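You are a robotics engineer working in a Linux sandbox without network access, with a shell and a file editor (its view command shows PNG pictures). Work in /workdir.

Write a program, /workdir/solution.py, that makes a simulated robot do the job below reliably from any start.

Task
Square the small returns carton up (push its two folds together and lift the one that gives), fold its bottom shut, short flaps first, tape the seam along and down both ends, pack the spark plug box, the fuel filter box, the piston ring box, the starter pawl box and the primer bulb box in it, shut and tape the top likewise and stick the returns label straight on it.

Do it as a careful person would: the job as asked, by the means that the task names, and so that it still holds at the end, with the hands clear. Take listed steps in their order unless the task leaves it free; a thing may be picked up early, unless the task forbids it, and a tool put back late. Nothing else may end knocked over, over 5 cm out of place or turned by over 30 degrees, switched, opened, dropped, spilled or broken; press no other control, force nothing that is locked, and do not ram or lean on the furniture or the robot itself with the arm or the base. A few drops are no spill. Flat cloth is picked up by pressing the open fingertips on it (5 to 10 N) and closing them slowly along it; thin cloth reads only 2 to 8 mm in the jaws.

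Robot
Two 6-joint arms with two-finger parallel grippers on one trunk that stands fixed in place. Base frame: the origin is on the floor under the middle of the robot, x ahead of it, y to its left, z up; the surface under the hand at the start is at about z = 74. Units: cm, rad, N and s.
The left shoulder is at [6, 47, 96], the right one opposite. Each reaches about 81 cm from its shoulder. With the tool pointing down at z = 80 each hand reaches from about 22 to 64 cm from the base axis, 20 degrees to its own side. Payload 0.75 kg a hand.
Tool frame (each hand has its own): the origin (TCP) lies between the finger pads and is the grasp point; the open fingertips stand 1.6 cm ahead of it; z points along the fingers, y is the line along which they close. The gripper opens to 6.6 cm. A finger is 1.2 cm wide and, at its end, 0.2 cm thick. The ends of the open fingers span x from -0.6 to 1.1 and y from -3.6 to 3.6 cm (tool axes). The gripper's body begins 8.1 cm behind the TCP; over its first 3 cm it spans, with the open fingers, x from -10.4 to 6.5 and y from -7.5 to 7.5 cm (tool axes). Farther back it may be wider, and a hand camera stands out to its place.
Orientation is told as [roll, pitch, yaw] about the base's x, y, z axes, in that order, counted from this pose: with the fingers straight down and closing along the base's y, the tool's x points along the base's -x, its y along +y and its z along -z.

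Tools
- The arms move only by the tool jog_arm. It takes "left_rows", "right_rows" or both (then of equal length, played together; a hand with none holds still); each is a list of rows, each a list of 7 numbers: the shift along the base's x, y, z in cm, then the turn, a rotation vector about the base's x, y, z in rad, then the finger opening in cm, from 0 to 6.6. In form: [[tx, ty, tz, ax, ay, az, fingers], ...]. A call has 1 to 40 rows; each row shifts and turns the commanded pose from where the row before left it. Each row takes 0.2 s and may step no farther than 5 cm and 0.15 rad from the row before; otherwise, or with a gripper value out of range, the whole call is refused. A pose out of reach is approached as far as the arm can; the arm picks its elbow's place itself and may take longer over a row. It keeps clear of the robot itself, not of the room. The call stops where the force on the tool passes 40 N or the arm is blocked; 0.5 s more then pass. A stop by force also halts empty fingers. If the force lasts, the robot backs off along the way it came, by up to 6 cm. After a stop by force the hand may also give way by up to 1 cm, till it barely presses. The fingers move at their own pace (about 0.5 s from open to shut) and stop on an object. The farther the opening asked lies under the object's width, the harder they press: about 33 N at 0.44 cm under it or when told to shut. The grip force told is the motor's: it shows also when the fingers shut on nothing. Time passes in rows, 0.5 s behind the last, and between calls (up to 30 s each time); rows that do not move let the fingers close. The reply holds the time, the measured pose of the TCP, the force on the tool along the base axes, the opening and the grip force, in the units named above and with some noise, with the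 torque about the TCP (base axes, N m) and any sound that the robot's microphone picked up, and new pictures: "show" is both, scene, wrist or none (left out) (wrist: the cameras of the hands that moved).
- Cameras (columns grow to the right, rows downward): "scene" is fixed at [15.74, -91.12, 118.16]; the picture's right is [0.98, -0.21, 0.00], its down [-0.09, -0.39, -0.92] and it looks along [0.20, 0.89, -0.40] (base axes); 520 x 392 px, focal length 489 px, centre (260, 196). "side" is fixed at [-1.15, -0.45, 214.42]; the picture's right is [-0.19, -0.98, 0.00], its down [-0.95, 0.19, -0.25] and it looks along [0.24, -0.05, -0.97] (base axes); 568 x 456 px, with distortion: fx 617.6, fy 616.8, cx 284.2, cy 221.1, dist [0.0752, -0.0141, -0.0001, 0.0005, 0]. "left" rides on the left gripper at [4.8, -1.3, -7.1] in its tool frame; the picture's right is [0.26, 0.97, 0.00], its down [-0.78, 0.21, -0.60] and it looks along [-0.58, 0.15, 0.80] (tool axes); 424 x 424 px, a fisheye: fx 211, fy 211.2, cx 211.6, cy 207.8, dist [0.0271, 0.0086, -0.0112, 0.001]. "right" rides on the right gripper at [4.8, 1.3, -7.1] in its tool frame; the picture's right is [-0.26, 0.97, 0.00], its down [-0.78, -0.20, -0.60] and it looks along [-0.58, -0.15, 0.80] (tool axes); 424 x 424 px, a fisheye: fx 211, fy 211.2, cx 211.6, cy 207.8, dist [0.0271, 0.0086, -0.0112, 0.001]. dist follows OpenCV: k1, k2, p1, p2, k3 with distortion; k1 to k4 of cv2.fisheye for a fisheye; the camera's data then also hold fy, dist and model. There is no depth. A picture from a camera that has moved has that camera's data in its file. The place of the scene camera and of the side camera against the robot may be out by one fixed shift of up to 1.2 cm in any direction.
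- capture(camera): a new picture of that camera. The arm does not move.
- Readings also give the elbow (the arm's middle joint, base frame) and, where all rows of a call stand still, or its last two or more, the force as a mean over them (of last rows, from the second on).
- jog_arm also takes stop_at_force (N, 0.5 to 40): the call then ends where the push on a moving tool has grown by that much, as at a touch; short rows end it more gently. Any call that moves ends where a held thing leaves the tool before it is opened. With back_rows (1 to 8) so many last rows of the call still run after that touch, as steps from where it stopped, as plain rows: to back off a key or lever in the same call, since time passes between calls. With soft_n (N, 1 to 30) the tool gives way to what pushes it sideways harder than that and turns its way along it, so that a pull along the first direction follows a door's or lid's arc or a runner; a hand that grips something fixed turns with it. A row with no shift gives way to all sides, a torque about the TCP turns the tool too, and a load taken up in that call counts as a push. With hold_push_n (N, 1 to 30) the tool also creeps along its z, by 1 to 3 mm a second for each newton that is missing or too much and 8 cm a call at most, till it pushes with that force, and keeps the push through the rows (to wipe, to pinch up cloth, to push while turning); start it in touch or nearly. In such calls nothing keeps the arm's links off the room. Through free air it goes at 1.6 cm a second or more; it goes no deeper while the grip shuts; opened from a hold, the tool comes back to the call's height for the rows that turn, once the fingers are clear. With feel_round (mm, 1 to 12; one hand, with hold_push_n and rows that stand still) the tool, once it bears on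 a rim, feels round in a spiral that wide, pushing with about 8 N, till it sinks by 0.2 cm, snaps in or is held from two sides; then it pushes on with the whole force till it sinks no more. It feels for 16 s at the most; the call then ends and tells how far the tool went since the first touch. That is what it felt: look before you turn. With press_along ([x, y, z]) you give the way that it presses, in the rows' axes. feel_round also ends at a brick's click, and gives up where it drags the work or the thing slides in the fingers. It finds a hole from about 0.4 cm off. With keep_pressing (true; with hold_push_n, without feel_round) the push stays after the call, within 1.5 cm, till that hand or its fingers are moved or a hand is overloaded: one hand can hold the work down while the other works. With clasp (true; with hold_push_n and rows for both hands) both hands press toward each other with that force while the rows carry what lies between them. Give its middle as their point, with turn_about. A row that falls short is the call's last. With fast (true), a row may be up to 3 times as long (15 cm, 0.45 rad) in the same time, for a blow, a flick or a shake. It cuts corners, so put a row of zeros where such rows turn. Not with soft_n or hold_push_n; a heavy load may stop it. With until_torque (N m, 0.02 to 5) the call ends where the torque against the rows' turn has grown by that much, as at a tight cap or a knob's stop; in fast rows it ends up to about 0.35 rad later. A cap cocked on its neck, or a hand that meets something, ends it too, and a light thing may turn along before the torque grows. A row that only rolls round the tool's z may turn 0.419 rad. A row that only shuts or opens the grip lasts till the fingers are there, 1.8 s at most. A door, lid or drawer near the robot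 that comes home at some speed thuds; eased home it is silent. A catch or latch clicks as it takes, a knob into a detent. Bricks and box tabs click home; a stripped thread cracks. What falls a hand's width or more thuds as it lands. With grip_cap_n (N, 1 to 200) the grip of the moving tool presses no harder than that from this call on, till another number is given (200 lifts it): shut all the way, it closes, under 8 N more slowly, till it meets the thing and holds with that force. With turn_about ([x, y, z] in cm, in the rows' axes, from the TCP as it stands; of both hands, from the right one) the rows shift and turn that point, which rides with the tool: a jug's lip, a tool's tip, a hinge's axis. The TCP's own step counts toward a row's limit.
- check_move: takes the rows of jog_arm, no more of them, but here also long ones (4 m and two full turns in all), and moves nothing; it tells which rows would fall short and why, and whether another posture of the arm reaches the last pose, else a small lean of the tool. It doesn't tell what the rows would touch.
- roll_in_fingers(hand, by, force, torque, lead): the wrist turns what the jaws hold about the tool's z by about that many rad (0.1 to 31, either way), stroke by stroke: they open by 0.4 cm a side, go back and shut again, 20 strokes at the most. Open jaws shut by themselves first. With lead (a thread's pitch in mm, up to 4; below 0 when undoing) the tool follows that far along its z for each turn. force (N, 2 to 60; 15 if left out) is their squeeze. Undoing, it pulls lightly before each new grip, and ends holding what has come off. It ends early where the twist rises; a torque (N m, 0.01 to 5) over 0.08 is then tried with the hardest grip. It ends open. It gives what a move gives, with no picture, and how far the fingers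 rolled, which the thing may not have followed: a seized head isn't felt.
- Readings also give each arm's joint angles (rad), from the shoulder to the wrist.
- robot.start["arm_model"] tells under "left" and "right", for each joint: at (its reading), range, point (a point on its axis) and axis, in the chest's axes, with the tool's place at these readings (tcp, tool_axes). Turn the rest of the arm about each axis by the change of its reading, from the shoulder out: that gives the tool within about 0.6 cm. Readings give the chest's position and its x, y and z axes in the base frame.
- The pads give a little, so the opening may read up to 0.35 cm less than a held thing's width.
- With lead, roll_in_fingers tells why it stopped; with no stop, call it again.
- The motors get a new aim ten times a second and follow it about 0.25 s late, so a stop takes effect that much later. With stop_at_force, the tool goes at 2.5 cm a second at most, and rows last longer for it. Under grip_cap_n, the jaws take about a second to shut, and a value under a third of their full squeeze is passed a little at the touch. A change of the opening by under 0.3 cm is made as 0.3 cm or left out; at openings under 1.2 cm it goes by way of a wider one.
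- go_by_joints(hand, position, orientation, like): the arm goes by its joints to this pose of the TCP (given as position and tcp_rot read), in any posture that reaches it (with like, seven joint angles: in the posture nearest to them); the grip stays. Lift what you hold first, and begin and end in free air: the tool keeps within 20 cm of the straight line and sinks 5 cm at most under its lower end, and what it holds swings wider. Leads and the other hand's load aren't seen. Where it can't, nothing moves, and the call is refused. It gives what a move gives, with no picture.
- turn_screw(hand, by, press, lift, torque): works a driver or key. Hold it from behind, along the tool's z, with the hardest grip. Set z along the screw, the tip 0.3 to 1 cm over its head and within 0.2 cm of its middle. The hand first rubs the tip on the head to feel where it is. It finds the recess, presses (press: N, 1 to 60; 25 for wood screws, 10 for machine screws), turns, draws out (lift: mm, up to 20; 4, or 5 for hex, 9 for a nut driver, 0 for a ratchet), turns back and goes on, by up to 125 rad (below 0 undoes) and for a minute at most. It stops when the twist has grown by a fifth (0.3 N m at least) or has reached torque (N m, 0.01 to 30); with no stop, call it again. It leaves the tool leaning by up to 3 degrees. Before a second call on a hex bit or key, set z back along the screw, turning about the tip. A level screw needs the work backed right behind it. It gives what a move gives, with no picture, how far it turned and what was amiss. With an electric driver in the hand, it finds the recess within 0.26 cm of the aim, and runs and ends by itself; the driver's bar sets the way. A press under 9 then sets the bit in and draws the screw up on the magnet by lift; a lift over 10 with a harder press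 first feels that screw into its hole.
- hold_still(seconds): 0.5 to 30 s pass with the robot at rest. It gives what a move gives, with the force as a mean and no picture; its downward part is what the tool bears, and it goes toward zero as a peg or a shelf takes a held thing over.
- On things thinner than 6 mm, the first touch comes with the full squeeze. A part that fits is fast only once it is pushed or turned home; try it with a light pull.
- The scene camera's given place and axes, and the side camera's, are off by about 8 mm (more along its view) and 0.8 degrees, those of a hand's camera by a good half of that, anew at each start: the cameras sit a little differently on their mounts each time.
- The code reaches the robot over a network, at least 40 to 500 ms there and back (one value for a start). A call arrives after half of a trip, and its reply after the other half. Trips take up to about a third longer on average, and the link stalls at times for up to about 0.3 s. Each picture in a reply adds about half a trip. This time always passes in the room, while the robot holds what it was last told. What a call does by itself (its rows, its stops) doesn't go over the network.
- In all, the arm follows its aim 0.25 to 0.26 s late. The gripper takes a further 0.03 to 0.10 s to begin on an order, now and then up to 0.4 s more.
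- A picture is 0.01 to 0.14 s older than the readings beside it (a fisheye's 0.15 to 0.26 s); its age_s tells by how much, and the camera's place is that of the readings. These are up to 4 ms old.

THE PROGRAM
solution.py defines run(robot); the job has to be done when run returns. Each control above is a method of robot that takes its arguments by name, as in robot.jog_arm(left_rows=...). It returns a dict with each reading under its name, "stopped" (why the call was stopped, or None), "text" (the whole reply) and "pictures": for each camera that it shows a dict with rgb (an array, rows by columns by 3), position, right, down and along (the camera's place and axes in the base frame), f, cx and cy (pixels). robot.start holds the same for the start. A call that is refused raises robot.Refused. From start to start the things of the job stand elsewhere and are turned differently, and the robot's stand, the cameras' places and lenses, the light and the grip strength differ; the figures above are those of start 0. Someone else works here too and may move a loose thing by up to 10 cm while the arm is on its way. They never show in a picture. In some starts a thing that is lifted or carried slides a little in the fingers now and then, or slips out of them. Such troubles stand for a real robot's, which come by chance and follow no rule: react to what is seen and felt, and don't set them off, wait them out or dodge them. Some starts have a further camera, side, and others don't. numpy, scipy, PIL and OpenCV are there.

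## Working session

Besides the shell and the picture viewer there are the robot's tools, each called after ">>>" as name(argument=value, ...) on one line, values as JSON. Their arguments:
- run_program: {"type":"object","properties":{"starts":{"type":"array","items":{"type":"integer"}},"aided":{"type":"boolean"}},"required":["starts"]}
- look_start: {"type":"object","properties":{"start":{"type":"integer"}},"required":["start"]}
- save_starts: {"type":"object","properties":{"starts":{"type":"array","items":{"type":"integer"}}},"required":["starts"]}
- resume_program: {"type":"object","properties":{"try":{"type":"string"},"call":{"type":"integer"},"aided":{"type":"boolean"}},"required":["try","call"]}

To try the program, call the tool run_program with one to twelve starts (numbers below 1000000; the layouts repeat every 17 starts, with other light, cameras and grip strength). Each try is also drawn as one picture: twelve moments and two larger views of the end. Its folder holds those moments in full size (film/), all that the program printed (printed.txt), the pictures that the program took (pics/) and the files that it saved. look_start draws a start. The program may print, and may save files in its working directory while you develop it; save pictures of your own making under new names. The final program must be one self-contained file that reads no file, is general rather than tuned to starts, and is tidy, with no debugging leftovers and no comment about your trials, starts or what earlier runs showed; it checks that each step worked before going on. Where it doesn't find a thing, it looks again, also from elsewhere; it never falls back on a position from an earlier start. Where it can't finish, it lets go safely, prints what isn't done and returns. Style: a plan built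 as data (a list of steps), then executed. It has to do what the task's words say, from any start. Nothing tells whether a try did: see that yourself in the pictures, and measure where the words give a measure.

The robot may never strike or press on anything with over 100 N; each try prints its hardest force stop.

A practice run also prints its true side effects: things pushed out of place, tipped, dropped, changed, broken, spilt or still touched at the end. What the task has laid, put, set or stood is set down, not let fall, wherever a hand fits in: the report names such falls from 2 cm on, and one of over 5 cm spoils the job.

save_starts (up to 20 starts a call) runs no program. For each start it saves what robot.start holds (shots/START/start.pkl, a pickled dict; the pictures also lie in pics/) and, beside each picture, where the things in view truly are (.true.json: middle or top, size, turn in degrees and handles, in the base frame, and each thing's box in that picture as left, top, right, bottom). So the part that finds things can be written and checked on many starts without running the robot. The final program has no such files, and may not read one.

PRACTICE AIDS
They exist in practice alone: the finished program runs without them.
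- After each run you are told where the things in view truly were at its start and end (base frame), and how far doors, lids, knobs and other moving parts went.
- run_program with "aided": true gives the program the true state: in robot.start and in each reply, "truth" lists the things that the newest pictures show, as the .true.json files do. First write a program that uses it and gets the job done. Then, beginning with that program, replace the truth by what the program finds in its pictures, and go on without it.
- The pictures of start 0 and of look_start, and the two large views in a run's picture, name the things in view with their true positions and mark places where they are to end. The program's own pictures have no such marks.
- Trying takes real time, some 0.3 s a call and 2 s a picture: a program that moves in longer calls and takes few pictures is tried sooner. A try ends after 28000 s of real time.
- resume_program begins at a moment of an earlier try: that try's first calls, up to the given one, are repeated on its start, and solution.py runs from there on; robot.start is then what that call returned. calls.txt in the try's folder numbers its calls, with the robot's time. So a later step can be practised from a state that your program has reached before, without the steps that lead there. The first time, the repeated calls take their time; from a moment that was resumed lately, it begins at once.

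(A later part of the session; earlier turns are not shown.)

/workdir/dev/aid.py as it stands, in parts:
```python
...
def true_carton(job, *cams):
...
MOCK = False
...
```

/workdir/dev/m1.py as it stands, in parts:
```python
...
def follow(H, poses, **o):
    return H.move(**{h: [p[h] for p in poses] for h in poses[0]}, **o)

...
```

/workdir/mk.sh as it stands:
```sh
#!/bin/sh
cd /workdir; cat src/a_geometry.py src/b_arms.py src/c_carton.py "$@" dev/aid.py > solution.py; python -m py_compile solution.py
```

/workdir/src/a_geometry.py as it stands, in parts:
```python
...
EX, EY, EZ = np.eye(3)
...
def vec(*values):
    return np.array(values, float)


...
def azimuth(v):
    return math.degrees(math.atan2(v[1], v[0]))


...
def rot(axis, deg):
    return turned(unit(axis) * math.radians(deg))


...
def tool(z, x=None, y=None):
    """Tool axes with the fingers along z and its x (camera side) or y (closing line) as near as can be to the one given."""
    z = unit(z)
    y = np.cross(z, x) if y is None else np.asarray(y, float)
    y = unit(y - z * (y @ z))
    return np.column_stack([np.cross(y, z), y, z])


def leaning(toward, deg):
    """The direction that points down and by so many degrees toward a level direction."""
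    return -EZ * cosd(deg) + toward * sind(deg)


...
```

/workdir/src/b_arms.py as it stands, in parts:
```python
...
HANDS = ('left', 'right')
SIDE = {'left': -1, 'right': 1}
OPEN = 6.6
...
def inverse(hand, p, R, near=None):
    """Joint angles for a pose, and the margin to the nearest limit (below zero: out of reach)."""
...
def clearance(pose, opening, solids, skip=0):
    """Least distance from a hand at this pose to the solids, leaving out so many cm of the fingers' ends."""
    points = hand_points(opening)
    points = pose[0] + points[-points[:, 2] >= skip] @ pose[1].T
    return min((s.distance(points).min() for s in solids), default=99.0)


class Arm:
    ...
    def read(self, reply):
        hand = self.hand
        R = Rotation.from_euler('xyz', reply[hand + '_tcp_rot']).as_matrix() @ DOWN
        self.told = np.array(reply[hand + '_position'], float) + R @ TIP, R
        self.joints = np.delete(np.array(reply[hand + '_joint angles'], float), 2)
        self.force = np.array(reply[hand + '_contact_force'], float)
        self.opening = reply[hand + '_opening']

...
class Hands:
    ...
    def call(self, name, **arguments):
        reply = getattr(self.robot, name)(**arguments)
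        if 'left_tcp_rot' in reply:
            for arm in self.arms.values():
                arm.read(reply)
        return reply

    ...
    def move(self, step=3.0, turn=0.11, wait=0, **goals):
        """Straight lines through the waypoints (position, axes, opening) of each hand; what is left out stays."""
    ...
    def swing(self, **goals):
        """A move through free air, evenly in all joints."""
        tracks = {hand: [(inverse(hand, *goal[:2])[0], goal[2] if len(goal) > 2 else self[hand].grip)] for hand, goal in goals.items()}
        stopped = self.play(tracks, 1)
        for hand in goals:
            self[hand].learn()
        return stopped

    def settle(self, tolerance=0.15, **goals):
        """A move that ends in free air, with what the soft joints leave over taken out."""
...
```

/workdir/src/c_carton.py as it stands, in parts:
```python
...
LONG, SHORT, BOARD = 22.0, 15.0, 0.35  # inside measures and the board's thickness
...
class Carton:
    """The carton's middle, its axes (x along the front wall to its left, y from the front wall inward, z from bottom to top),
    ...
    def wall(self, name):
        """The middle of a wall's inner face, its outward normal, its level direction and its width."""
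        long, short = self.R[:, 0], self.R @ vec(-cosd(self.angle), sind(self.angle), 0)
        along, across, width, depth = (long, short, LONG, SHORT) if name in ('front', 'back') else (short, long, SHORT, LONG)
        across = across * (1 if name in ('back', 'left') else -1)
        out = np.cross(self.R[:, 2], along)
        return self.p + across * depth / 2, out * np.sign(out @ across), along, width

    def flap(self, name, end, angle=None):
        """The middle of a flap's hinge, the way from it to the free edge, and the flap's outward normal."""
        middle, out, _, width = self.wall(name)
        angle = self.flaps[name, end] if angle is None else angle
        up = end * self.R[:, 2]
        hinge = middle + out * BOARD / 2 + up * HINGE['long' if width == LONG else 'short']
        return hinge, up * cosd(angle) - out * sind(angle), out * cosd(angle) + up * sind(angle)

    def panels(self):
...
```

View /workdir/view/b.png

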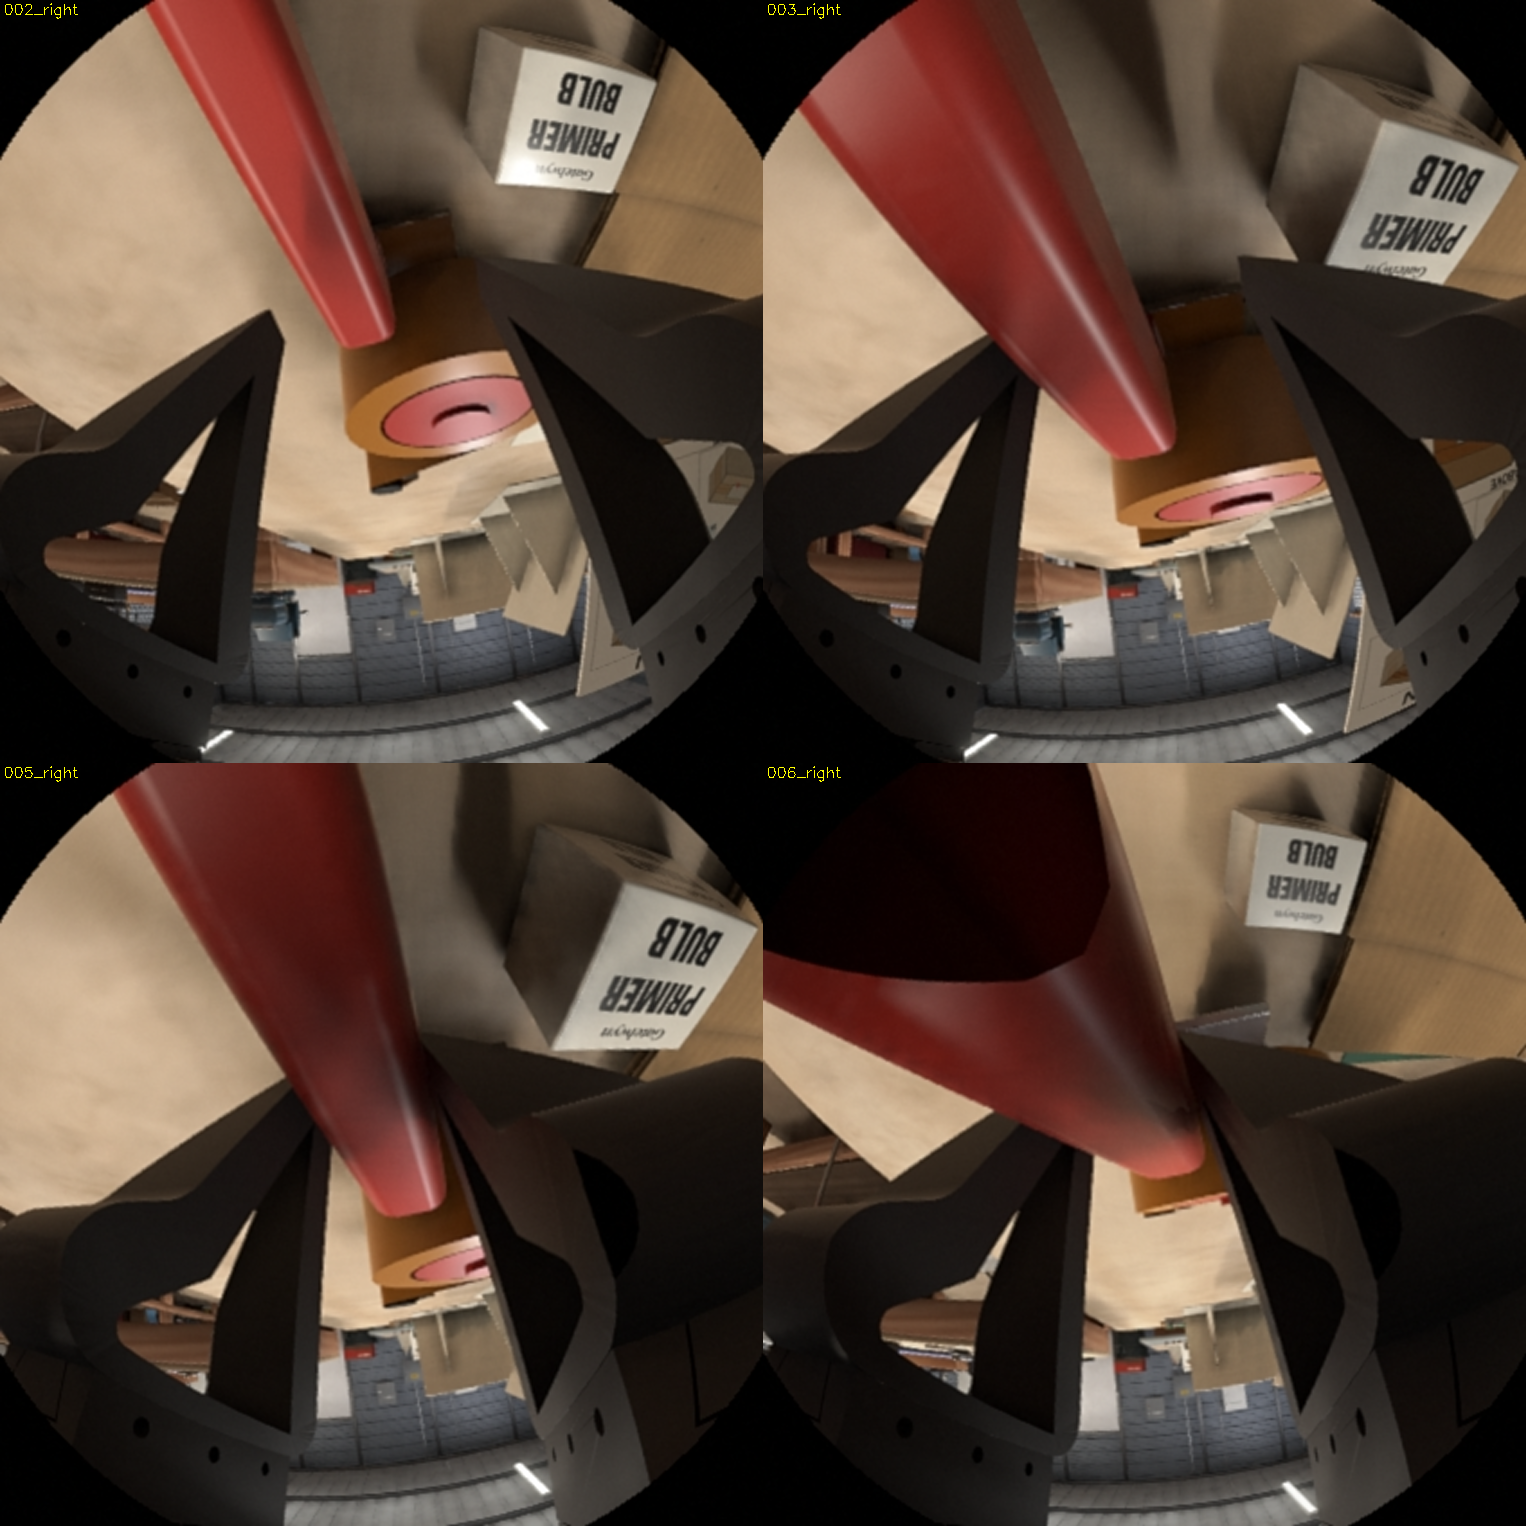

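View /workdir/view/a.png

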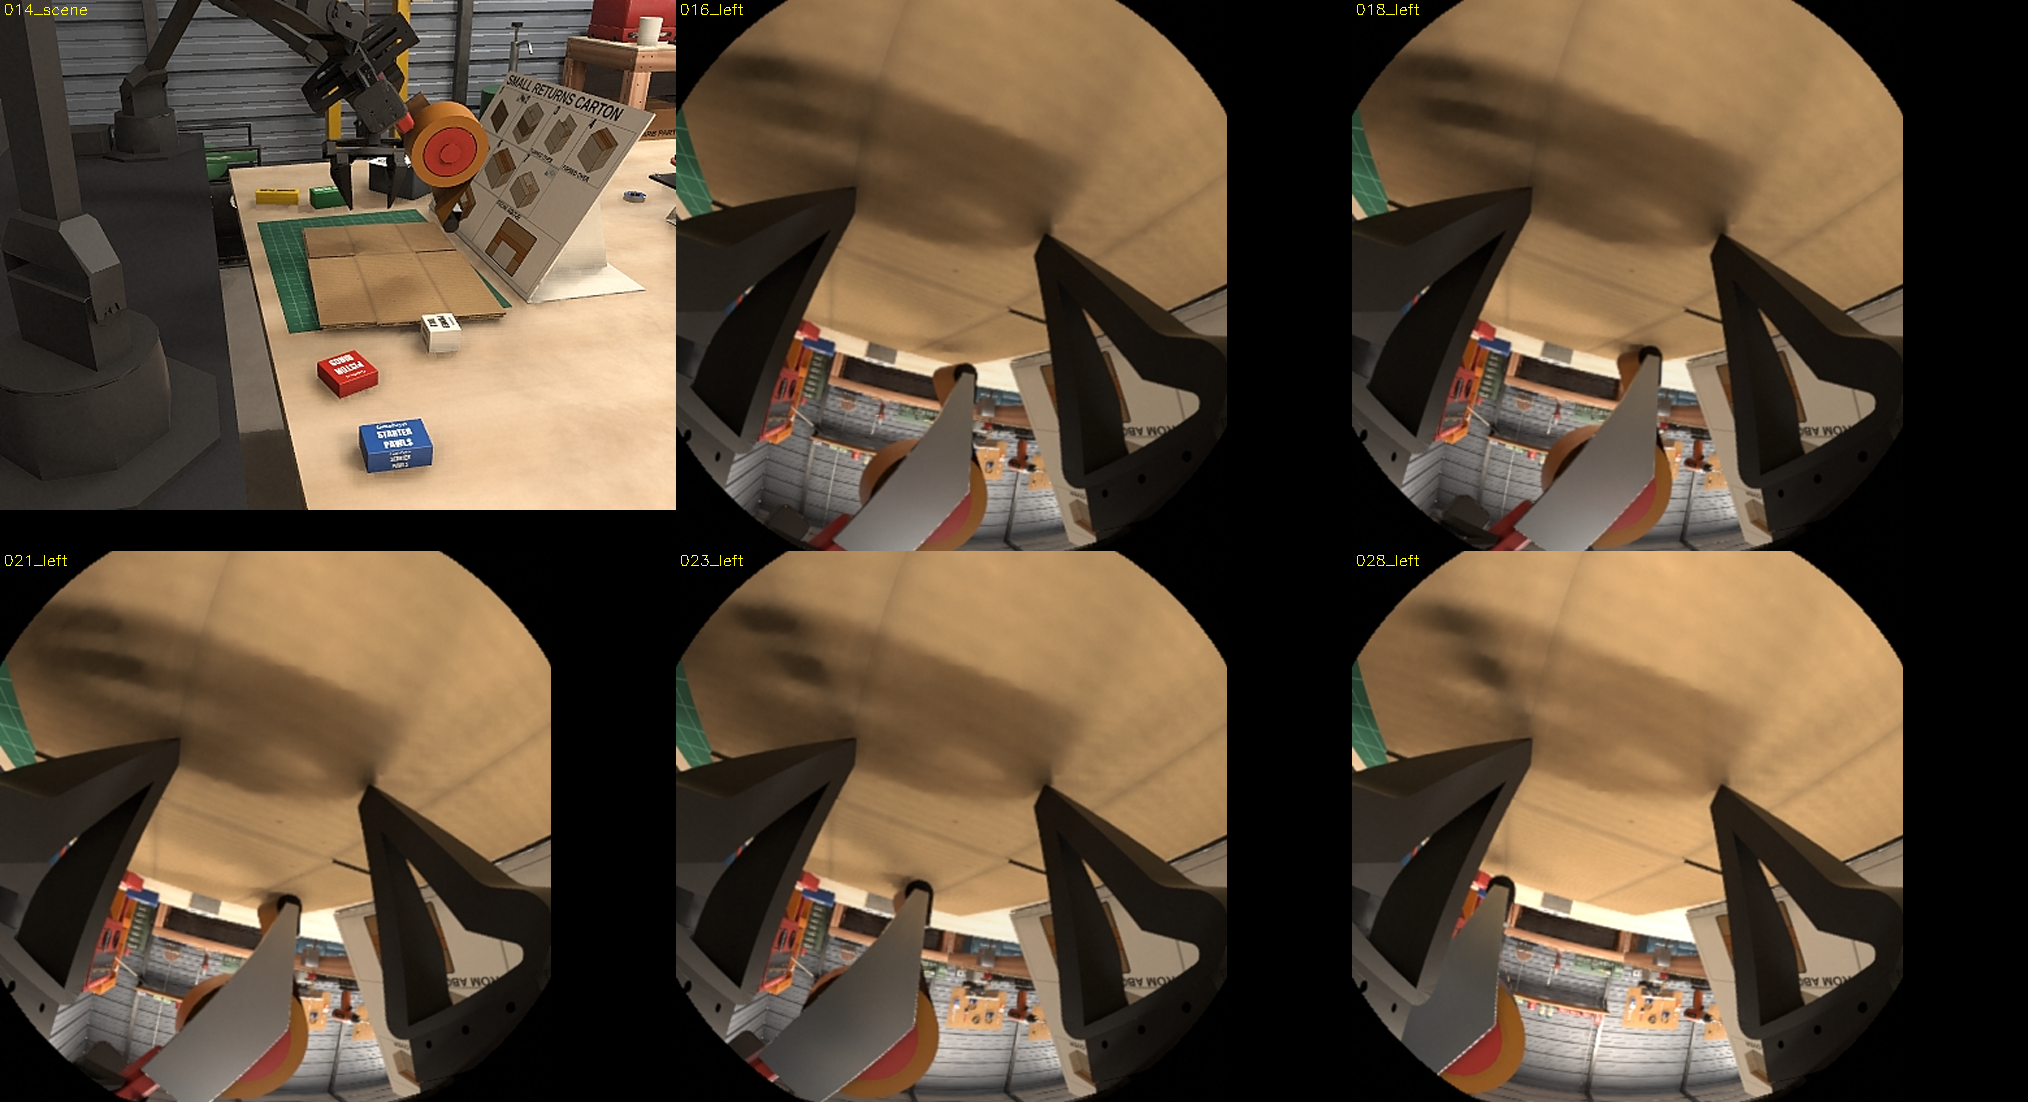

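```bash
cd /workdir; python - <<'E'
s=open('dev/m1.py').read()
s=s[:s.index('PLAN = ')]
s+='''
def gaps(job, c, poses, tag=''):
    P = c.panels(); out = []
    for h, p in poses.items():
        d = {n: clearance(p, p[2] if len(p) > 2 else OPEN, [s], 1.2) for n, s in P.items()}
        n = min(d, key=d.get); out.append('%s %s %.1f m%.2f' % (h[0], n, d[n], inverse(h, *p[:2])[1]))
    if MOCK: print('   gaps', tag, out)

def short_flaps(job, end=-1):
    H, c = job.hands, job.carton
    def poses(a, r, off=0.0):
        out = {}
        for h in HANDS:
            hinge, way, normal = c.flap(h, end, a); o = c.wall(h)[1]; along = c.wall(h)[2]
            out[h] = (hinge + way * r + normal * (0.35 + off) + along * 1.5, tool(leaning(-o, np.interp(a, (0, 60), (35, 22))), x=-along), 0)
        k = copy.deepcopy(c); k.flaps['left', end] = k.flaps['right', end] = a; gaps(job, k, out, a)
        return out
    H.move(**{h: (H[h].aim[0] + 6 * EZ,) for h in HANDS})
    H.settle(**poses(0, 4.5, 2))
    for goal in (90, 110, 130):
        follow(H, [poses(a, 4.2) for a in np.arange(max(0, c.flaps['left', end] - 10), goal + 1, 10)] + [poses(goal, 4.2)], step=1.0, wait=1)
        true_carton(job, 'scene', 'side')
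        follow(H, [poses(a, 4.2) for a in np.arange(goal, 29, -20)], step=1.5, wait=1)
        true_carton(job, 'scene', 'side')
    H.move(**{h: (H[h].aim[0] + 7 * c.wall(h)[1] + 2 * EZ,) for h in HANDS})

def yaw(job):
    H, c = job.hands, job.carton
    def both(p, az, lean, press):
        k = Carton(p, rot(EZ, az - azimuth(c.R[:, 0])) @ c.R, c.angle); out = {}
        for h in HANDS:
            middle, o, along, _ = k.wall(h); z = rot(EZ, -lean) @ -o
            R = tool(z, x=-along); out[h] = (middle + o * (BOARD - press + 0.6 * abs(R[:, 0] @ o)) + 0.5 * EZ, R, OPEN)
        gaps(job, k, out, az)
        return out
    az = azimuth(c.R[:, 0])
    H.move(**both(c.p, az, 0, -4)); H.move(**both(c.p, az, 0, 0.5), step=0.7, wait=1)
    true_carton(job, 'scene', 'side')
    goal = vec(40, -3, c.p[2])
    follow(H, [both(c.p + (goal - c.p) * t + EZ, az + (150 - az) * t, 40 * t, 0.5) for t in np.linspace(0, 1, 7)] + [both(goal, 150, 40, 0.5)], step=1.0, turn=0.05, wait=1)
    H.move(**both(goal, 150, 40, -2), step=1)
    true_carton(job, 'scene', 'side')
    H.move(left=(H['left'].aim[0] + vec(0, 12, 10),), right=(H['right'].aim[0] + vec(-2, -12, 10),))

def long_flaps(job, end=-1):
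    H, c = job.hands, job.carton
    def poses(a, r, off=0.0):
        out = {}
        for h, w in (('left', 'back'), ('right', 'front')):
            hinge, way, normal = c.flap(w, end, a); o = c.wall(w)[1]
            R = tool(leaning(-o, 50), x=o)
            out[h] = (hinge + way * r + normal * (0.175 + off + 0.6 * abs(R[:, 0] @ normal)), R, OPEN)
        k = copy.deepcopy(c); k.flaps['front', end] = k.flaps['back', end] = a; gaps(job, k, out, a)
        return out
    H.move(**poses(0, 5, 8)); H.settle(**poses(0, 5, 1.5))
    for goal in (90, 100, 115):
        follow(H, [poses(a, 5) for a in np.arange(max(0, c.flaps['front', end] - 10), goal + 1, 10)] + [poses(goal, 5)], step=1.0, wait=1)
        true_carton(job, 'scene', 'side')
        follow(H, [poses(a, 5) for a in np.arange(goal, 19, -20)], step=1.5, wait=1)
        true_carton(job, 'scene', 'side')
    H.move(**{h: (H[h].aim[0] + vec(0, -10 * SIDE[h], 4),) for h in HANDS})

PLAN = [('cal', cal0), ('slide', slide), ('open', open_up), ('stand', stand), ('overfold', overfold), ('short', short_flaps), ('yaw', yaw), ('long', long_flaps)]
'''
open('dev/m1.py','w').write(s)
E
./mk.sh dev/m1.py; python mock.py overfold | cut -c1-150 | awk 'NR%3==1 || /WARN|FAIL|==/'
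```

```text
resumed after overfold 00068.50_33_15_87_46_-16_89.pkl 00068.50_34_15_86_46_-16_88
#50 l[44.2 13.5 95.2] e[-0.1 -0.2 -0.8] r2 F[0 0 0] o0.00 r[ 42.6 -13.   96.3] e[-0.1  0.3  0.3] r2 F[0 0 0] o0.00  
#53 l[44.2 14.1 97.3] e[-0.1  0.3  1.3] r2 F[0 0 0] o0.00 r[ 43.3 -13.3  94.8] e[ 0.6 -0.1 -1.2] r1 F[0 0 0] o0.00  
   gaps 20 ["l ('left', -1) 0.8 m0.81", "r ('right', -1) 0.8 m0.84"]
   gaps 50 ["l ('left', -1) 1.4 m0.73", "r ('right', -1) 1.4 m0.76"]
   gaps 80 ["l ('left', -1) 1.5 m0.68", "r ('right', -1) 1.5 m0.70"]
#54 l[44.1  7.3 91.6] e[-0.2  0.  -0.3] r0 F[0 0 0] o0.00 r[42.9 -6.5 90.4] e[ 0.2  0.1 -1.5] r1 F[0 0 0] o0.00  
   gaps 50 ["l ('left', -1) 1.4 m0.73", "r ('right', -1) 1.4 m0.76"]
   gaps 0 ["l ('left', -1) 0.4 m0.86", "r ('right', -1) 0.4 m0.88"]
   gaps 30 ["l ('left', -1) 1.0 m0.79", "r ('right', -1) 1.0 m0.81"]
   gaps 60 ["l ('left', -1) 1.6 m0.70", "r ('right', -1) 1.6 m0.73"]
   gaps 90 ["l ('left', -1) 1.3 m0.67", "r ('right', -1) 1.3 m0.69"]
   gaps 110 ["l ('left', -1) 0.8 m0.66", "r ('right', -1) 0.8 m0.68"]
   gaps 90 ["l ('left', -1) 1.3 m0.67", "r ('right', -1) 1.3 m0.69"]
   gaps 30 ["l ('left', -1) 1.0 m0.79", "r ('right', -1) 1.0 m0.81"]
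   gaps 10 ["l ('left', -1) 0.6 m0.84", "r ('right', -1) 0.6 m0.86"]
   gaps 40 ["l ('left', -1) 1.2 m0.76", "r ('right', -1) 1.2 m0.79"]
   gaps 70 ["l ('left', -1) 1.6 m0.69", "r ('right', -1) 1.6 m0.71"]
   gaps 100 ["l ('left', -1) 1.0 m0.66", "r ('right', -1) 1.0 m0.69"]
   gaps 130 ["l ('left', -1) 0.2 m0.66", "r ('right', -1) 0.2 m0.68"]
   gaps 130 ["l ('left', -1) 0.2 m0.66", "r ('right', -1) 0.2 m0.68"]
   gaps 70 ["l ('left', -1) 1.6 m0.69", "r ('right', -1) 1.6 m0.71"]
#69 l[44.3  9.9 96.9] e[-0.1  0.3  1.6] r2 F[0 0 0] o0.00 r[43.1 -9.2 95.7] e[ 0.4 -0.1  0.3] r1 F[0 0 0] o0.00  
== short
   gaps 85.82436968402232 ['l left 5.5 m0.47', 'r right 5.5 m0.48']
#74 l[42.9 11.2 87.2] e[ 0.1  0.1 -0.2] r1 F[0 0 0] o6.60 r[ 41.7 -10.5  86. ] e[ 0.5  0.1 -1.4] r2 F[0 0 0] o6.60  
   gaps 107.21624645601487 ['l left 0.8 m0.57', 'r right 0.8 m0.39']
   gaps 139.30406161400373 ['l left 0.4 m0.25', 'r right 0.4 m0.15']
#77 l[30.1  2.7 87.2] e[-0.2  0.1 -0.1] r1 F[0 0 0] o6.60 r[50.3 -8.5 87.7] e[0.6 0.1 0.3] r3 F[0 0 0] o6.60  
WARN left [28.   3.7 87.3] margin -0.02 [ 1.   0.6  2.3  3.   1.4 -1.6] [ 1.1  0.6  2.4  3.1  1.4 -1.6]
WARN right [50.5 -9.  87.3] margin -0.00 [ 0.3  1.2  0.9  1.5  1.7 -0.5] [ 0.3  1.2  0.8  1.5  1.7 -0.5]
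WARN right [51.2 -9.3 87.3] margin -0.03 [ 0.3  1.2  0.8  1.5  1.7 -0.5] [ 0.3  1.2  0.8  1.5  1.7 -0.4]
WARN right [52.  -9.7 87.3] margin -0.07 [ 0.3  1.2  0.8  1.5  1.7 -0.4] [ 0.3  1.3  0.7  1.5  1.7 -0.4]
#78 l[27.8  3.7 88.5] e[-0.2  0.1  1.1] r2 F[0 0 0] o6.60 r[53.  -9.7 95.4] e[ 1.  -0.1  8. ] r10 F[0 0 0] o6.60  
== yaw
   gaps 0 ["l ('back', -1) 8.8 m-2.53", "r ('front', -1) 8.8 m0.69"]
WARN left [44.8  6.8 97.1] margin -0.10 [ 0.4  1.1  0.8  1.6  1.9 -1.3] [ 0.4  1.3  0.4  1.6  2.  -1.2]
WARN left [45.9  6.2 97.1] margin -0.37 [ 0.4  1.3  0.4  1.6  2.  -1.2] [ 0.5  1.3  0.4  1.5  2.  -1.2]
FAILED long the left hand cannot get there
```

```bash
cd /workdir; python - <<'E'
s=open('dev/m1.py').read()
s=s.replace("goal = vec(40, -3, c.p[2])","goal = vec(39, -4, c.p[2])")
s=s.replace("H.move(**both(goal, 150, 40, -2), step=1)\n","H.move(**both(goal, 150, 40, -1), step=1)\n    c.p, c.R = goal, rot(EZ, 150 - az) @ c.R\n")
s=s.replace("vec(-2, -12, 10)","vec(-4, -12, 8)")
s=s.replace("H.move(**poses(0, 5, 8)); H.settle","H.swing(**poses(0, 5, 8)); H.settle")
open('dev/m1.py','w').write(s)
E
./mk.sh dev/m1.py; python mock.py overfold | cut -c1-150 | sed -n '/== short/,$p' | awk 'NR%4==1 || /WARN|FAIL|==/'
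```

```text
== short
#74 l[42.9 11.2 87.2] e[ 0.1  0.1 -0.2] r1 F[0 0 0] o6.60 r[ 41.7 -10.5  86. ] e[ 0.5  0.1 -1.4] r2 F[0 0 0] o6.60  
   gaps 117.91218484201116 ['l left 0.7 m0.60', 'r right 0.7 m0.33']
   gaps 150 ['l left 0.3 m-0.01', 'r right 0.3 m0.08']
WARN left [29.3  1.6 88.3] margin -0.01 [ 1.   0.6  2.3  3.   1.3 -1.5] [ 1.1  0.6  2.3  3.1  1.3 -1.5]
WARN left [29.3  1.6 87.3] margin -0.01 [ 1.1  0.6  2.3  3.1  1.3 -1.5] [ 1.1  0.6  2.3  3.1  1.3 -1.6]
   gaps 150 ['l left 1.8 m-0.04', 'r right 1.8 m0.03']
WARN left [28.6  1.9 87.3] margin -0.03 [ 1.1  0.6  2.3  3.1  1.3 -1.6] [ 1.1  0.6  2.3  3.1  1.4 -1.6]
WARN left [27.9  2.2 87.3] margin -0.04 [ 1.1  0.6  2.3  3.1  1.4 -1.6] [ 1.1  0.6  2.3  3.1  1.4 -1.6]
WARN left [27.9  4.2 89. ] margin -0.01 [ 1.1  0.6  2.3  3.1  1.4 -1.6] [ 1.1  0.5  2.4  3.1  1.4 -1.6]
== yaw
#82 l[46.5 10.6 97.1] e[-0.   0.3  0.2] r1 F[0 0 0] o6.60 r[ 31.7 -18.5  95.7] e[ 0.2 -0.2 -1.2] r2 F[0 0 0] o6.60  
#85 l[42.9  4.6 98.6] e[-0.4 -0.2  1.8] r2 F[0 0 0] o6.60 r[ 35.  -12.4  96.2] e[ 0.3  0.3 -0.7] r1 F[0 0 0] o6.60  
   gaps 20 ["l ('back', -1) 1.2 m0.43", "r ('front', -1) 1.2 m0.99"]
   gaps 60 ["l ('back', -1) 1.2 m0.45", "r ('front', -1) 1.2 m1.06"]
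   gaps 90 ["l ('back', -1) 0.5 m0.45", "r ('front', -1) 0.5 m1.03"]
   gaps 50 ["l ('back', -1) 1.4 m0.44", "r ('front', -1) 1.4 m1.05"]
   gaps 10 ["l ('back', -1) 1.0 m0.43", "r ('front', -1) 1.0 m0.95"]
   gaps 50 ["l ('back', -1) 1.4 m0.44", "r ('front', -1) 1.4 m1.05"]
   gaps 90 ["l ('back', -1) 0.5 m0.45", "r ('front', -1) 0.5 m1.03"]
   gaps 100 ["l ('back', -1) 0.3 m0.44", "r ('front', -1) 0.3 m1.01"]
   gaps 20 ["l ('back', -1) 1.2 m0.43", "r ('front', -1) 1.2 m0.99"]
   gaps 20 ["l ('back', -1) 1.2 m0.43", "r ('front', -1) 1.2 m0.99"]
   gaps 60 ["l ('back', -1) 1.2 m0.45", "r ('front', -1) 1.2 m1.06"]
   gaps 100 ["l ('back', -1) 0.3 m0.44", "r ('front', -1) 0.3 m1.01"]
   gaps 115 ["l ('back', -1) -0.1 m0.43", "r ('front', -1) -0.1 m0.99"]
   gaps 35 ["l ('back', -1) 1.4 m0.43", "r ('front', -1) 1.4 m1.02"]
== long
```

```bash
cd /workdir; sed -i "s/z = rot(EZ, -lean) @ -o/z = rot(EZ, -lean * (1.25 if h == 'left' else 1)) @ -o/" dev/m1.py; ./mk.sh dev/m1.py; python mock.py overfold | cut -c1-150 | grep -E 'WARN|FAIL|==|150'
```

```text
== short
   gaps 150.0 ['l left 0.0 m0.30', 'r right 0.3 m0.10']
   gaps 150 ['l left 0.0 m0.29', 'r right 0.3 m0.08']
   gaps 150 ['l left 1.5 m0.26', 'r right 1.8 m0.03']
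== yaw
== long
```

>>> resume_program(try="015_start0", call=48, aided=true)

```text
start 0: the program ran to its end; ended at 121 s after 49 calls; force stops 4, the hardest at 44 N; side effects: rt carton back bottom is still touched; rt carton front bottom is still touched; picture: runs/016_start0/film.png
truly, at the start (base frame, cm): spark plug box middle [31.5, 33.1, 75.3], turned 164.0 degrees; small returns carton inside top [40.7, 3.6, 82.0], turned -96.0 degrees; fuel filter box middle [41.8, 29.2, 75.7], turned -172.0 degrees; piston ring box middle [31.1, -32.0, 75.0], turned -162.0 degrees; starter pawl box middle [32.7, -45.3, 75.2], turned -3.0 degrees; primer bulb box middle [44.4, -26.8, 75.6], turned -94.0 degrees; returns label middle [57.4, 33.2, 81.5], turned -53.0 degrees; small returns carton left bottom flap middle [37.0, 7.5, 75.0], turned to 0.0 degrees (shut 90.0, open 0.0); small returns carton back bottom flap middle [34.8, -10.9, 75.3], turned to 0.0 degrees (shut 90.0, open 0.0); small returns carton left wall middle [45.4, 6.7, 75.0], turned to 2.0 degrees (shut 90.0, open 0.0); small returns carton right bottom flap middle [34.8, -14.4, 74.6], turned to -0.0 degrees (shut 90.0, open 0.0); small returns carton front bottom flap middle [36.2, 4.0, 74.4], turned to 0.0 degrees (shut 90.0, open 0.0); small returns carton back wall middle [43.6, -11.8, 75.3], turned to 178.0 degrees (shut 90.0, open 0.0); small returns carton right wall middle [43.3, -15.3, 74.6], turned to 2.0 degrees (shut 90.0, open 0.0); small returns carton left top flap middle [53.9, 5.8, 75.0], turned to 0.0 degrees (shut 90.0, open 0.0); label feeder middle [59.5, 34.8, 77.7], turned -53.0 degrees
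truly, at the end (base frame, cm): small returns carton middle [42.8, -1.4, 88.3], turned -37.0 degrees; spark plug box middle [31.5, 33.1, 75.3], turned 164.0 degrees; small returns carton inside top [47.7, 5.1, 91.8], turned -37.0 degrees; fuel filter box middle [41.8, 29.2, 75.7], turned -172.0 degrees; piston ring box middle [31.1, -32.0, 75.0], turned -162.0 degrees; starter pawl box middle [32.7, -45.3, 75.2], turned -3.0 degrees; primer bulb box middle [44.4, -26.8, 75.6], turned -94.0 degrees; returns label middle [57.4, 33.2, 81.5], turned -53.0 degrees; small returns carton back bottom flap middle [52.4, 11.4, 95.2], turned to 4.2 degrees (shut 90.0, open 0.0); small returns carton front bottom flap middle [43.7, -0.2, 97.1], turned to 5.8 degrees (shut 90.0, open 0.0); small returns carton back wall middle [51.9, 10.8, 86.4], turned to 90.1 degrees (shut 90.0, open 0.0); small returns carton left bottom flap middle [41.6, 10.0, 93.7], turned to 63.8 degrees (shut 90.0, open 0.0); small returns carton right bottom flap middle [54.1, 0.6, 93.7], turned to 63.1 degrees (shut 90.0, open 0.0); small returns carton left wall middle [38.4, 11.4, 87.4], turned to 89.9 degrees (shut 90.0, open 0.0); small returns carton right wall middle [56.3, -2.0, 87.4], turned to 89.9 degrees (shut 90.0, open 0.0); small returns carton back top flap middle [50.8, 9.2, 77.8], turned to 13.0 degrees (shut 90.0, open 0.0)
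truly, parts that move: small returns carton left bottom flap turns from 90 (shut) to 0 (open) degrees: 0 at the start, 0 to 123.2 on the way, 63.8 at the end; small returns carton back bottom flap turns from 90 (shut) to 0 (open) degrees: 0 at the start, 0 to 5.7 on the way, 4.2 at the end; small returns carton left wall turns from 90 (shut) to 0 (open) degrees: 2 at the start, 2 to 135 on the way, 89.9 at the end; small returns carton right bottom flap turns from 90 (shut) to 0 (open) degrees: -0 at the start, -0 to 123.5 on the way, 63.1 at the end; small returns carton front bottom flap turns from 90 (shut) to 0 (open) degrees: 0 at the start, 0 to 5.9 on the way, 5.8 at the end; small returns carton back wall turns from 90 (shut) to 0 (open) degrees: 178 at the start, 45 to 178 on the way, 90.1 at the end; small returns carton right wall turns from 90 (shut) to 0 (open) degrees: 2 at the start, 2 to 135 on the way, 89.9 at the end; small returns carton left top flap turns from 90 (shut) to 0 (open) degrees: 0 at the start, 0 to 0 on the way, 0 at the end
 pose is now the measured one stops so far: 2, the hardest at 44 N | stopped in row 5 (right hand): the force on the tool passed its limit at 40 N (the readings are from after the stop); the commanded pose is now the measured one
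   CARTON#91 [44.   0.7 86.7] x az 145.3 el 0.0 z [  -1   -1 -100] angle 89.9 fb5 rb63 bb5 bt15 lb64 fit 0.10 
WARN left [48.8  7.6 96.6] margin -0.01 [ 0.5  0.9  0.7  0.9  1.6 -1.7] [ 0.5  1.   0.5  0.9  1.8 -1.6]
#92 l[51.3  9.1 97.9] e[5.7 6.2 6.4] r8 F[-4  3 -1] o6.59 r[42.2 -2.5 97.7] e[-0.4 -1.1  6.1] r4 F[0 0 1] o6.60 stopped in row 11 (right hand): the force on the tool passed its limit at 40 N (the readings are from after the stop); the commanded pose is now the measured one stops so far: 3, the hardest at 44 N | stopped in row 11 (right hand): the force on the tool passed its limit at 40 N (the readings are from after the stop); the commanded pose is now the measured one
   CARTON#94 [46.1  3.  86.8] x az 144.4 el -0.0 z [  -2   -3 -100] angle 89.9 fb5 ft-1 rb63 bb5 bt15 lb63 fit 0.08 
WARN left [48.3  6.1 94.5] margin -0.01 [ 0.5  1.   0.5  0.9  1.7 -1.6] [ 0.5  1.   0.5  0.9  1.7 -1.6]
WARN left [48.6  6.5 95.1] margin -0.02 [ 0.5  1.   0.5  0.9  1.7 -1.6] [ 0.5  1.   0.4  0.9  1.7 -1.6]
WARN left [48.9  7.  95.6] margin -0.04 [ 0.5  1.   0.4  0.9  1.7 -1.6] [ 0.5  1.1  0.4  0.9  1.8 -1.6]
WARN left [49.5  7.7 96. ] margin -0.07 [ 0.5  1.1  0.4  0.9  1.8 -1.6] [ 0.5  1.   0.4  0.9  1.8 -1.6]
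WARN left [50.   8.4 96.5] margin -0.09 [ 0.5  1.   0.4  0.9  1.8 -1.6] [ 0.4  1.   0.4  0.9  1.8 -1.6]
#95 l[53.6 11.5 95.4] e[ 4.1  2.9 -0.9] r11 F[ 8 -2  0] o6.59 r[44.   0.1 98.5] e[1.4 2.  1.6] r7 F[1 1 3] o6.60 stopped in row 6 (right hand): the force on the tool passed its limit at 40 N (the readings are from after the stop); the commanded pose is now the measured one stops so far: 4, the hardest at 44 N | stopped in row 6 (right hand): the force on the tool passed its limit at 40 N (the readings are from after the stop); the commanded pose is now the measured one
   CARTON#97 [47.3  4.6 87.4] x az 143.2 el -0.1 z [ -8 -11 -99] angle 89.9 fb5 ft-1 rb63 bb4 bt14 lb63 fit 0.12 
WARN left [53.4 11.8 95.7] margin -0.02 [ 0.4  0.9  0.7  0.9  1.6 -1.7] [ 0.4  1.   0.4  0.9  1.7 -1.6]
WARN left [53.2 12.  95.9] margin -0.14 [ 0.4  1.   0.4  0.9  1.7 -1.6] [ 0.4  1.1  0.4  0.9  1.8 -1.6]
WARN left [53.1 12.2 96.2] margin -0.25 [ 0.4  1.1  0.4  0.9  1.8 -1.6] [ 0.3  1.1  0.4  1.   1.9 -1.7]
FAILED long the left hand cannot get there
```

```bash
cd /workdir; cut -c1-170 runs/016_start0/printed.txt
```

```text
resumed after overfold 00068.50_33_15_87_46_-16_89.pkl 00068.50_33_15_87_46_-16_89
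#49 l[35.1 13.8 93. ] e[-0.3 -0.1  0.1] r1 F[ 3 -1 -4] o6.60 r[ 44.5 -13.9  92.9] e[ 0.1 -0.1 -0. ] r0 F[ 4  1 -4] o6.60  
#50 l[44.1 13.8 96.3] e[-0.2  0.   0.2] r0 F[-5  3  0] o0.00 r[ 42.7 -13.3  96.2] e[-0.1 -0.1  0.2] r0 F[ 0  0 -3] o0.00  
#51 l[44.2 13.8 96. ] e[-0.  0. -0.] r0 F[-4  2  0] o0.00 r[ 42.7 -13.3  96. ] e[-0.  -0.1 -0. ] r0 F[-4 -2 -1] o0.00  
#52 l[44.6  7.5 92.4] e[0.2 0.3 0.5] r1 F[-1  2  4] o0.00 r[43.1 -6.8 92.4] e[ 0.4 -0.1  0.5] r1 F[ 2 -2  7] o0.00  
   CARTON#54 [42.   0.8 86.8] x az 85.9 el -0.0 z [   0    0 -100] angle 91.8 rb80 lb80 fit 0.09 
#55 l[44.3 10.2 95. ] e[ 0.1  0.1 -0.3] r1 F[ 6 -4  0] o0.00 r[42.9 -8.6 95.3] e[ 0.1  0.  -0. ] r0 F[6 4 1] o0.00  
   CARTON#57 [41.9  1.2 86.8] x az 86.3 el 0.1 z [   0    0 -100] angle 89.3 rb40 lb39 fit 0.07 
#58 l[43.8  8.  91.1] e[ 0.1 -0.2  0.6] r1 F[ 2 -3  6] o0.00 r[43.1 -5.8 91. ] e[0.2 0.2 0.6] r1 F[0 0 7] o0.00  
   CARTON#60 [42.   1.2 86.8] x az 86.3 el 0.0 z [   0    0 -100] angle 89.0 rb101 lb100 fit 0.08 
#61 l[44.1 10.3 95.1] e[ 0.1 -0.1 -0.2] r1 F[ 6 -5  1] o0.00 r[43.1 -8.3 95.3] e[ 0.3 -0.  -0.1] r0 F[6 4 0] o0.00  
   CARTON#63 [42.1  1.2 86.9] x az 86.3 el 0.0 z [   0    0 -100] angle 88.8 rb52 lb51 fit 0.06 
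#64 l[43.9  8.5 89.7] e[-0.1 -0.3  0.6] r1 F[ 1 -3  5] o0.00 r[43.2 -6.3 89.6] e[0.1 0.3 0.5] r1 F[4 5 5] o0.00  
   CARTON#66 [42.1  1.4 86.8] x az 86.4 el -0.0 z [   0    0 -100] angle 87.9 rb123 lb123 fit 0.07 
#67 l[44.  10.6 95.1] e[-0.1 -0.  -0.2] r0 F[ 6 -4 -1] o0.00 r[43.2 -8.  95.2] e[ 0.1  0.2 -0.1] r0 F[5 4 0] o0.00  
   CARTON#69 [42.1  1.4 86.8] x az 86.4 el 0.1 z [   0    0 -100] angle 87.6 rb63 lb64 fit 0.07 
#70 l[44.8 17.5 97.2] e[-0.1  0.  -0.1] r0 F[ 5 -3 -1] o0.00 r[ 42.4 -15.   97.2] e[-0.   0.1 -0.2] r1 F[3 3 0] o0.00  
== short: call 71 t91
#72 l[43.2 16.9 87.3] e[-0.   0.2 -0.1] r1 F[-4  0  2] o6.60 r[ 40.9 -13.9  87.2] e[-0.1  0.  -0.1] r1 F[-3 -1  2] o6.60  
#73 l[42.9 12.6 87.3] e[ 0.1  0.3 -0.1] r0 F[-3  7  3] o6.60 r[41.6 -9.5 87.3] e[ 0.2 -0.1 -0. ] r0 F[-5 -7  4] o6.60  
   CARTON#75 [42.3  1.7 86.9] x az 86.5 el 0.1 z [   0    0 -100] angle 87.2 rb63 lb63 fit 0.06 
#76 l[28.6  1.7 87.1] e[-0.7  0.1 -0.3] r1 F[-6  4  3] o6.60 r[ 49.2 -10.1  87.4] e[ 0.5 -0.4  0. ] r0 F[-2 -4  1] o6.60  
#77 l[28.   2.5 87.1] e[-0.  -0.  -0.3] r0 F[ 2 -2 -5] o6.60 r[ 49.8 -10.3  87.3] e[-0.1  0.1 -0. ] r1 F[-6 -2  2] o6.60  
   CARTON#79 [38.7 -3.2 86.8] x az 149.7 el -0.0 z [   0    0 -100] angle 87.2 rb63 lb63 fit 0.08 
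#80 l[28.  14.4 97.2] e[ 0.  -0.1 -0.1] r0 F[ 2 -1 -4] o6.60 r[ 46.  -22.4  95.4] e[-0.   0.1  0.1] r0 F[ 4  0 -3] o6.60  
== yaw: call 81 t105
#82 l[47.2 10.7 96.9] e[-0.1  0.1  0. ] r1 F[-8  2 -1] o6.60 r[ 30.3 -17.1  96.7] e[ 0.1 -0.  -0.2] r1 F[3 2 0] o6.60  
#83 l[43.8  4.9 96.7] e[-0.2 -0.1 -0.1] r0 F[ 5 -4  0] o6.60 r[ 33.5 -11.4  96.9] e[-0.1  0.  -0. ] r0 F[-3 -4  0] o6.60  
#84 l[44.1  5.  97. ] e[ 0.1 -0.   0.1] r0 F[ 0  0 -2] o6.60  
#85 l[44.1  5.  97. ] e[0.1 0.  0.1] r1 F[ 4 -2  0] o6.60  
#86 l[46.9  5.3 96. ] e[6.4 6.4 3.5] r7 F[1 1 1] o6.59 r[38.  -7.  96.8] e[ 0.9 -1.7  4.3] r4 F[ 0 -2  1] o6.60 stopped in row 10 (right hand): the force on the tool pass
   CARTON#88 [41.9 -1.1 86.8] x az 147.3 el 0.0 z [  -1   -1 -100] angle 89.9 fb5 rb63 bb4 bt10 lb64 fit 0.11 
#89 l[49.4  7.1 95.4] e[ 4.5  3.6 -0.9] r10 F[8 0 2] o6.59 r[39.9 -5.  96.6] e[0.9 0.6 0.3] r5 F[ 1 -1  2] o6.60 stopped in row 5 (right hand): the force on the tool pass
   CARTON#91 [44.   0.7 86.7] x az 145.3 el 0.0 z [  -1   -1 -100] angle 89.9 fb5 rb63 bb5 bt15 lb64 fit 0.10 
WARN left [48.8  7.6 96.6] margin -0.01 [ 0.5  0.9  0.7  0.9  1.6 -1.7] [ 0.5  1.   0.5  0.9  1.8 -1.6]
#92 l[51.3  9.1 97.9] e[5.7 6.2 6.4] r8 F[-4  3 -1] o6.59 r[42.2 -2.5 97.7] e[-0.4 -1.1  6.1] r4 F[0 0 1] o6.60 stopped in row 11 (right hand): the force on the tool pass
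   CARTON#94 [46.1  3.  86.8] x az 144.4 el -0.0 z [  -2   -3 -100] angle 89.9 fb5 ft-1 rb63 bb5 bt15 lb63 fit 0.08 
WARN left [48.3  6.1 94.5] margin -0.01 [ 0.5  1.   0.5  0.9  1.7 -1.6] [ 0.5  1.   0.5  0.9  1.7 -1.6]
WARN left [48.6  6.5 95.1] margin -0.02 [ 0.5  1.   0.5  0.9  1.7 -1.6] [ 0.5  1.   0.4  0.9  1.7 -1.6]
WARN left [48.9  7.  95.6] margin -0.04 [ 0.5  1.   0.4  0.9  1.7 -1.6] [ 0.5  1.1  0.4  0.9  1.8 -1.6]
WARN left [49.5  7.7 96. ] margin -0.07 [ 0.5  1.1  0.4  0.9  1.8 -1.6] [ 0.5  1.   0.4  0.9  1.8 -1.6]
WARN left [50.   8.4 96.5] margin -0.09 [ 0.5  1.   0.4  0.9  1.8 -1.6] [ 0.4  1.   0.4  0.9  1.8 -1.6]
#95 l[53.6 11.5 95.4] e[ 4.1  2.9 -0.9] r11 F[ 8 -2  0] o6.59 r[44.   0.1 98.5] e[1.4 2.  1.6] r7 F[1 1 3] o6.60 stopped in row 6 (right hand): the force on the tool pass
   CARTON#97 [47.3  4.6 87.4] x az 143.2 el -0.1 z [ -8 -11 -99] angle 89.9 fb5 ft-1 rb63 bb4 bt14 lb63 fit 0.12 
WARN left [53.4 11.8 95.7] margin -0.02 [ 0.4  0.9  0.7  0.9  1.6 -1.7] [ 0.4  1.   0.4  0.9  1.7 -1.6]
WARN left [53.2 12.  95.9] margin -0.14 [ 0.4  1.   0.4  0.9  1.7 -1.6] [ 0.4  1.1  0.4  0.9  1.8 -1.6]
WARN left [53.1 12.2 96.2] margin -0.25 [ 0.4  1.1  0.4  0.9  1.8 -1.6] [ 0.3  1.1  0.4  1.   1.9 -1.7]
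FAILED long the left hand cannot get there
```

```bash
cd /workdir
cat > dev/x1.py <<'E'
def creep(job, end=-1):
    H, c = job.hands, job.carton
    def poses(a, r, off=0.0, tilt=22):
        out = {}
        for h in HANDS:
            hinge, way, normal = c.flap(h, end, a); o = c.wall(h)[1]; along = c.wall(h)[2]
            out[h] = (hinge + way * r + normal * (0.35 + off) + along * 1.5, tool(leaning(-o, tilt), x=-along), 0)
        return out
    H.move(**poses(30, 4.2, 1))
    follow(H, [poses(a, 4.2) for a in np.arange(50, 131, 10)], step=1.0, wait=1)
    H.call('hold_still', seconds=30)
    true_carton(job, 'scene', 'side')
    follow(H, [poses(a, 4.2) for a in np.arange(130, 29, -20)], step=1.5, wait=1)
    true_carton(job, 'scene', 'side')
    for goal in (145, 165):
        follow(H, [poses(a, 2.8, 0, np.interp(a, (90, 165), (22, -3))) for a in np.arange(45, goal + 1, 10)], step=1.0, wait=1)
        true_carton(job, 'scene', 'side')
        follow(H, [poses(a, 2.8, 0, np.interp(a, (90, 165), (22, -3))) for a in np.arange(goal, 24, -20)], step=1.5, wait=1)
        true_carton(job, 'scene', 'side')
PLAN = PLAN[:6] + [('creep', creep)]
E
./mk.sh dev/m1.py dev/x1.py; python mock.py short | grep -E 'WARN|FAIL|=='
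```

```text
== creep
```

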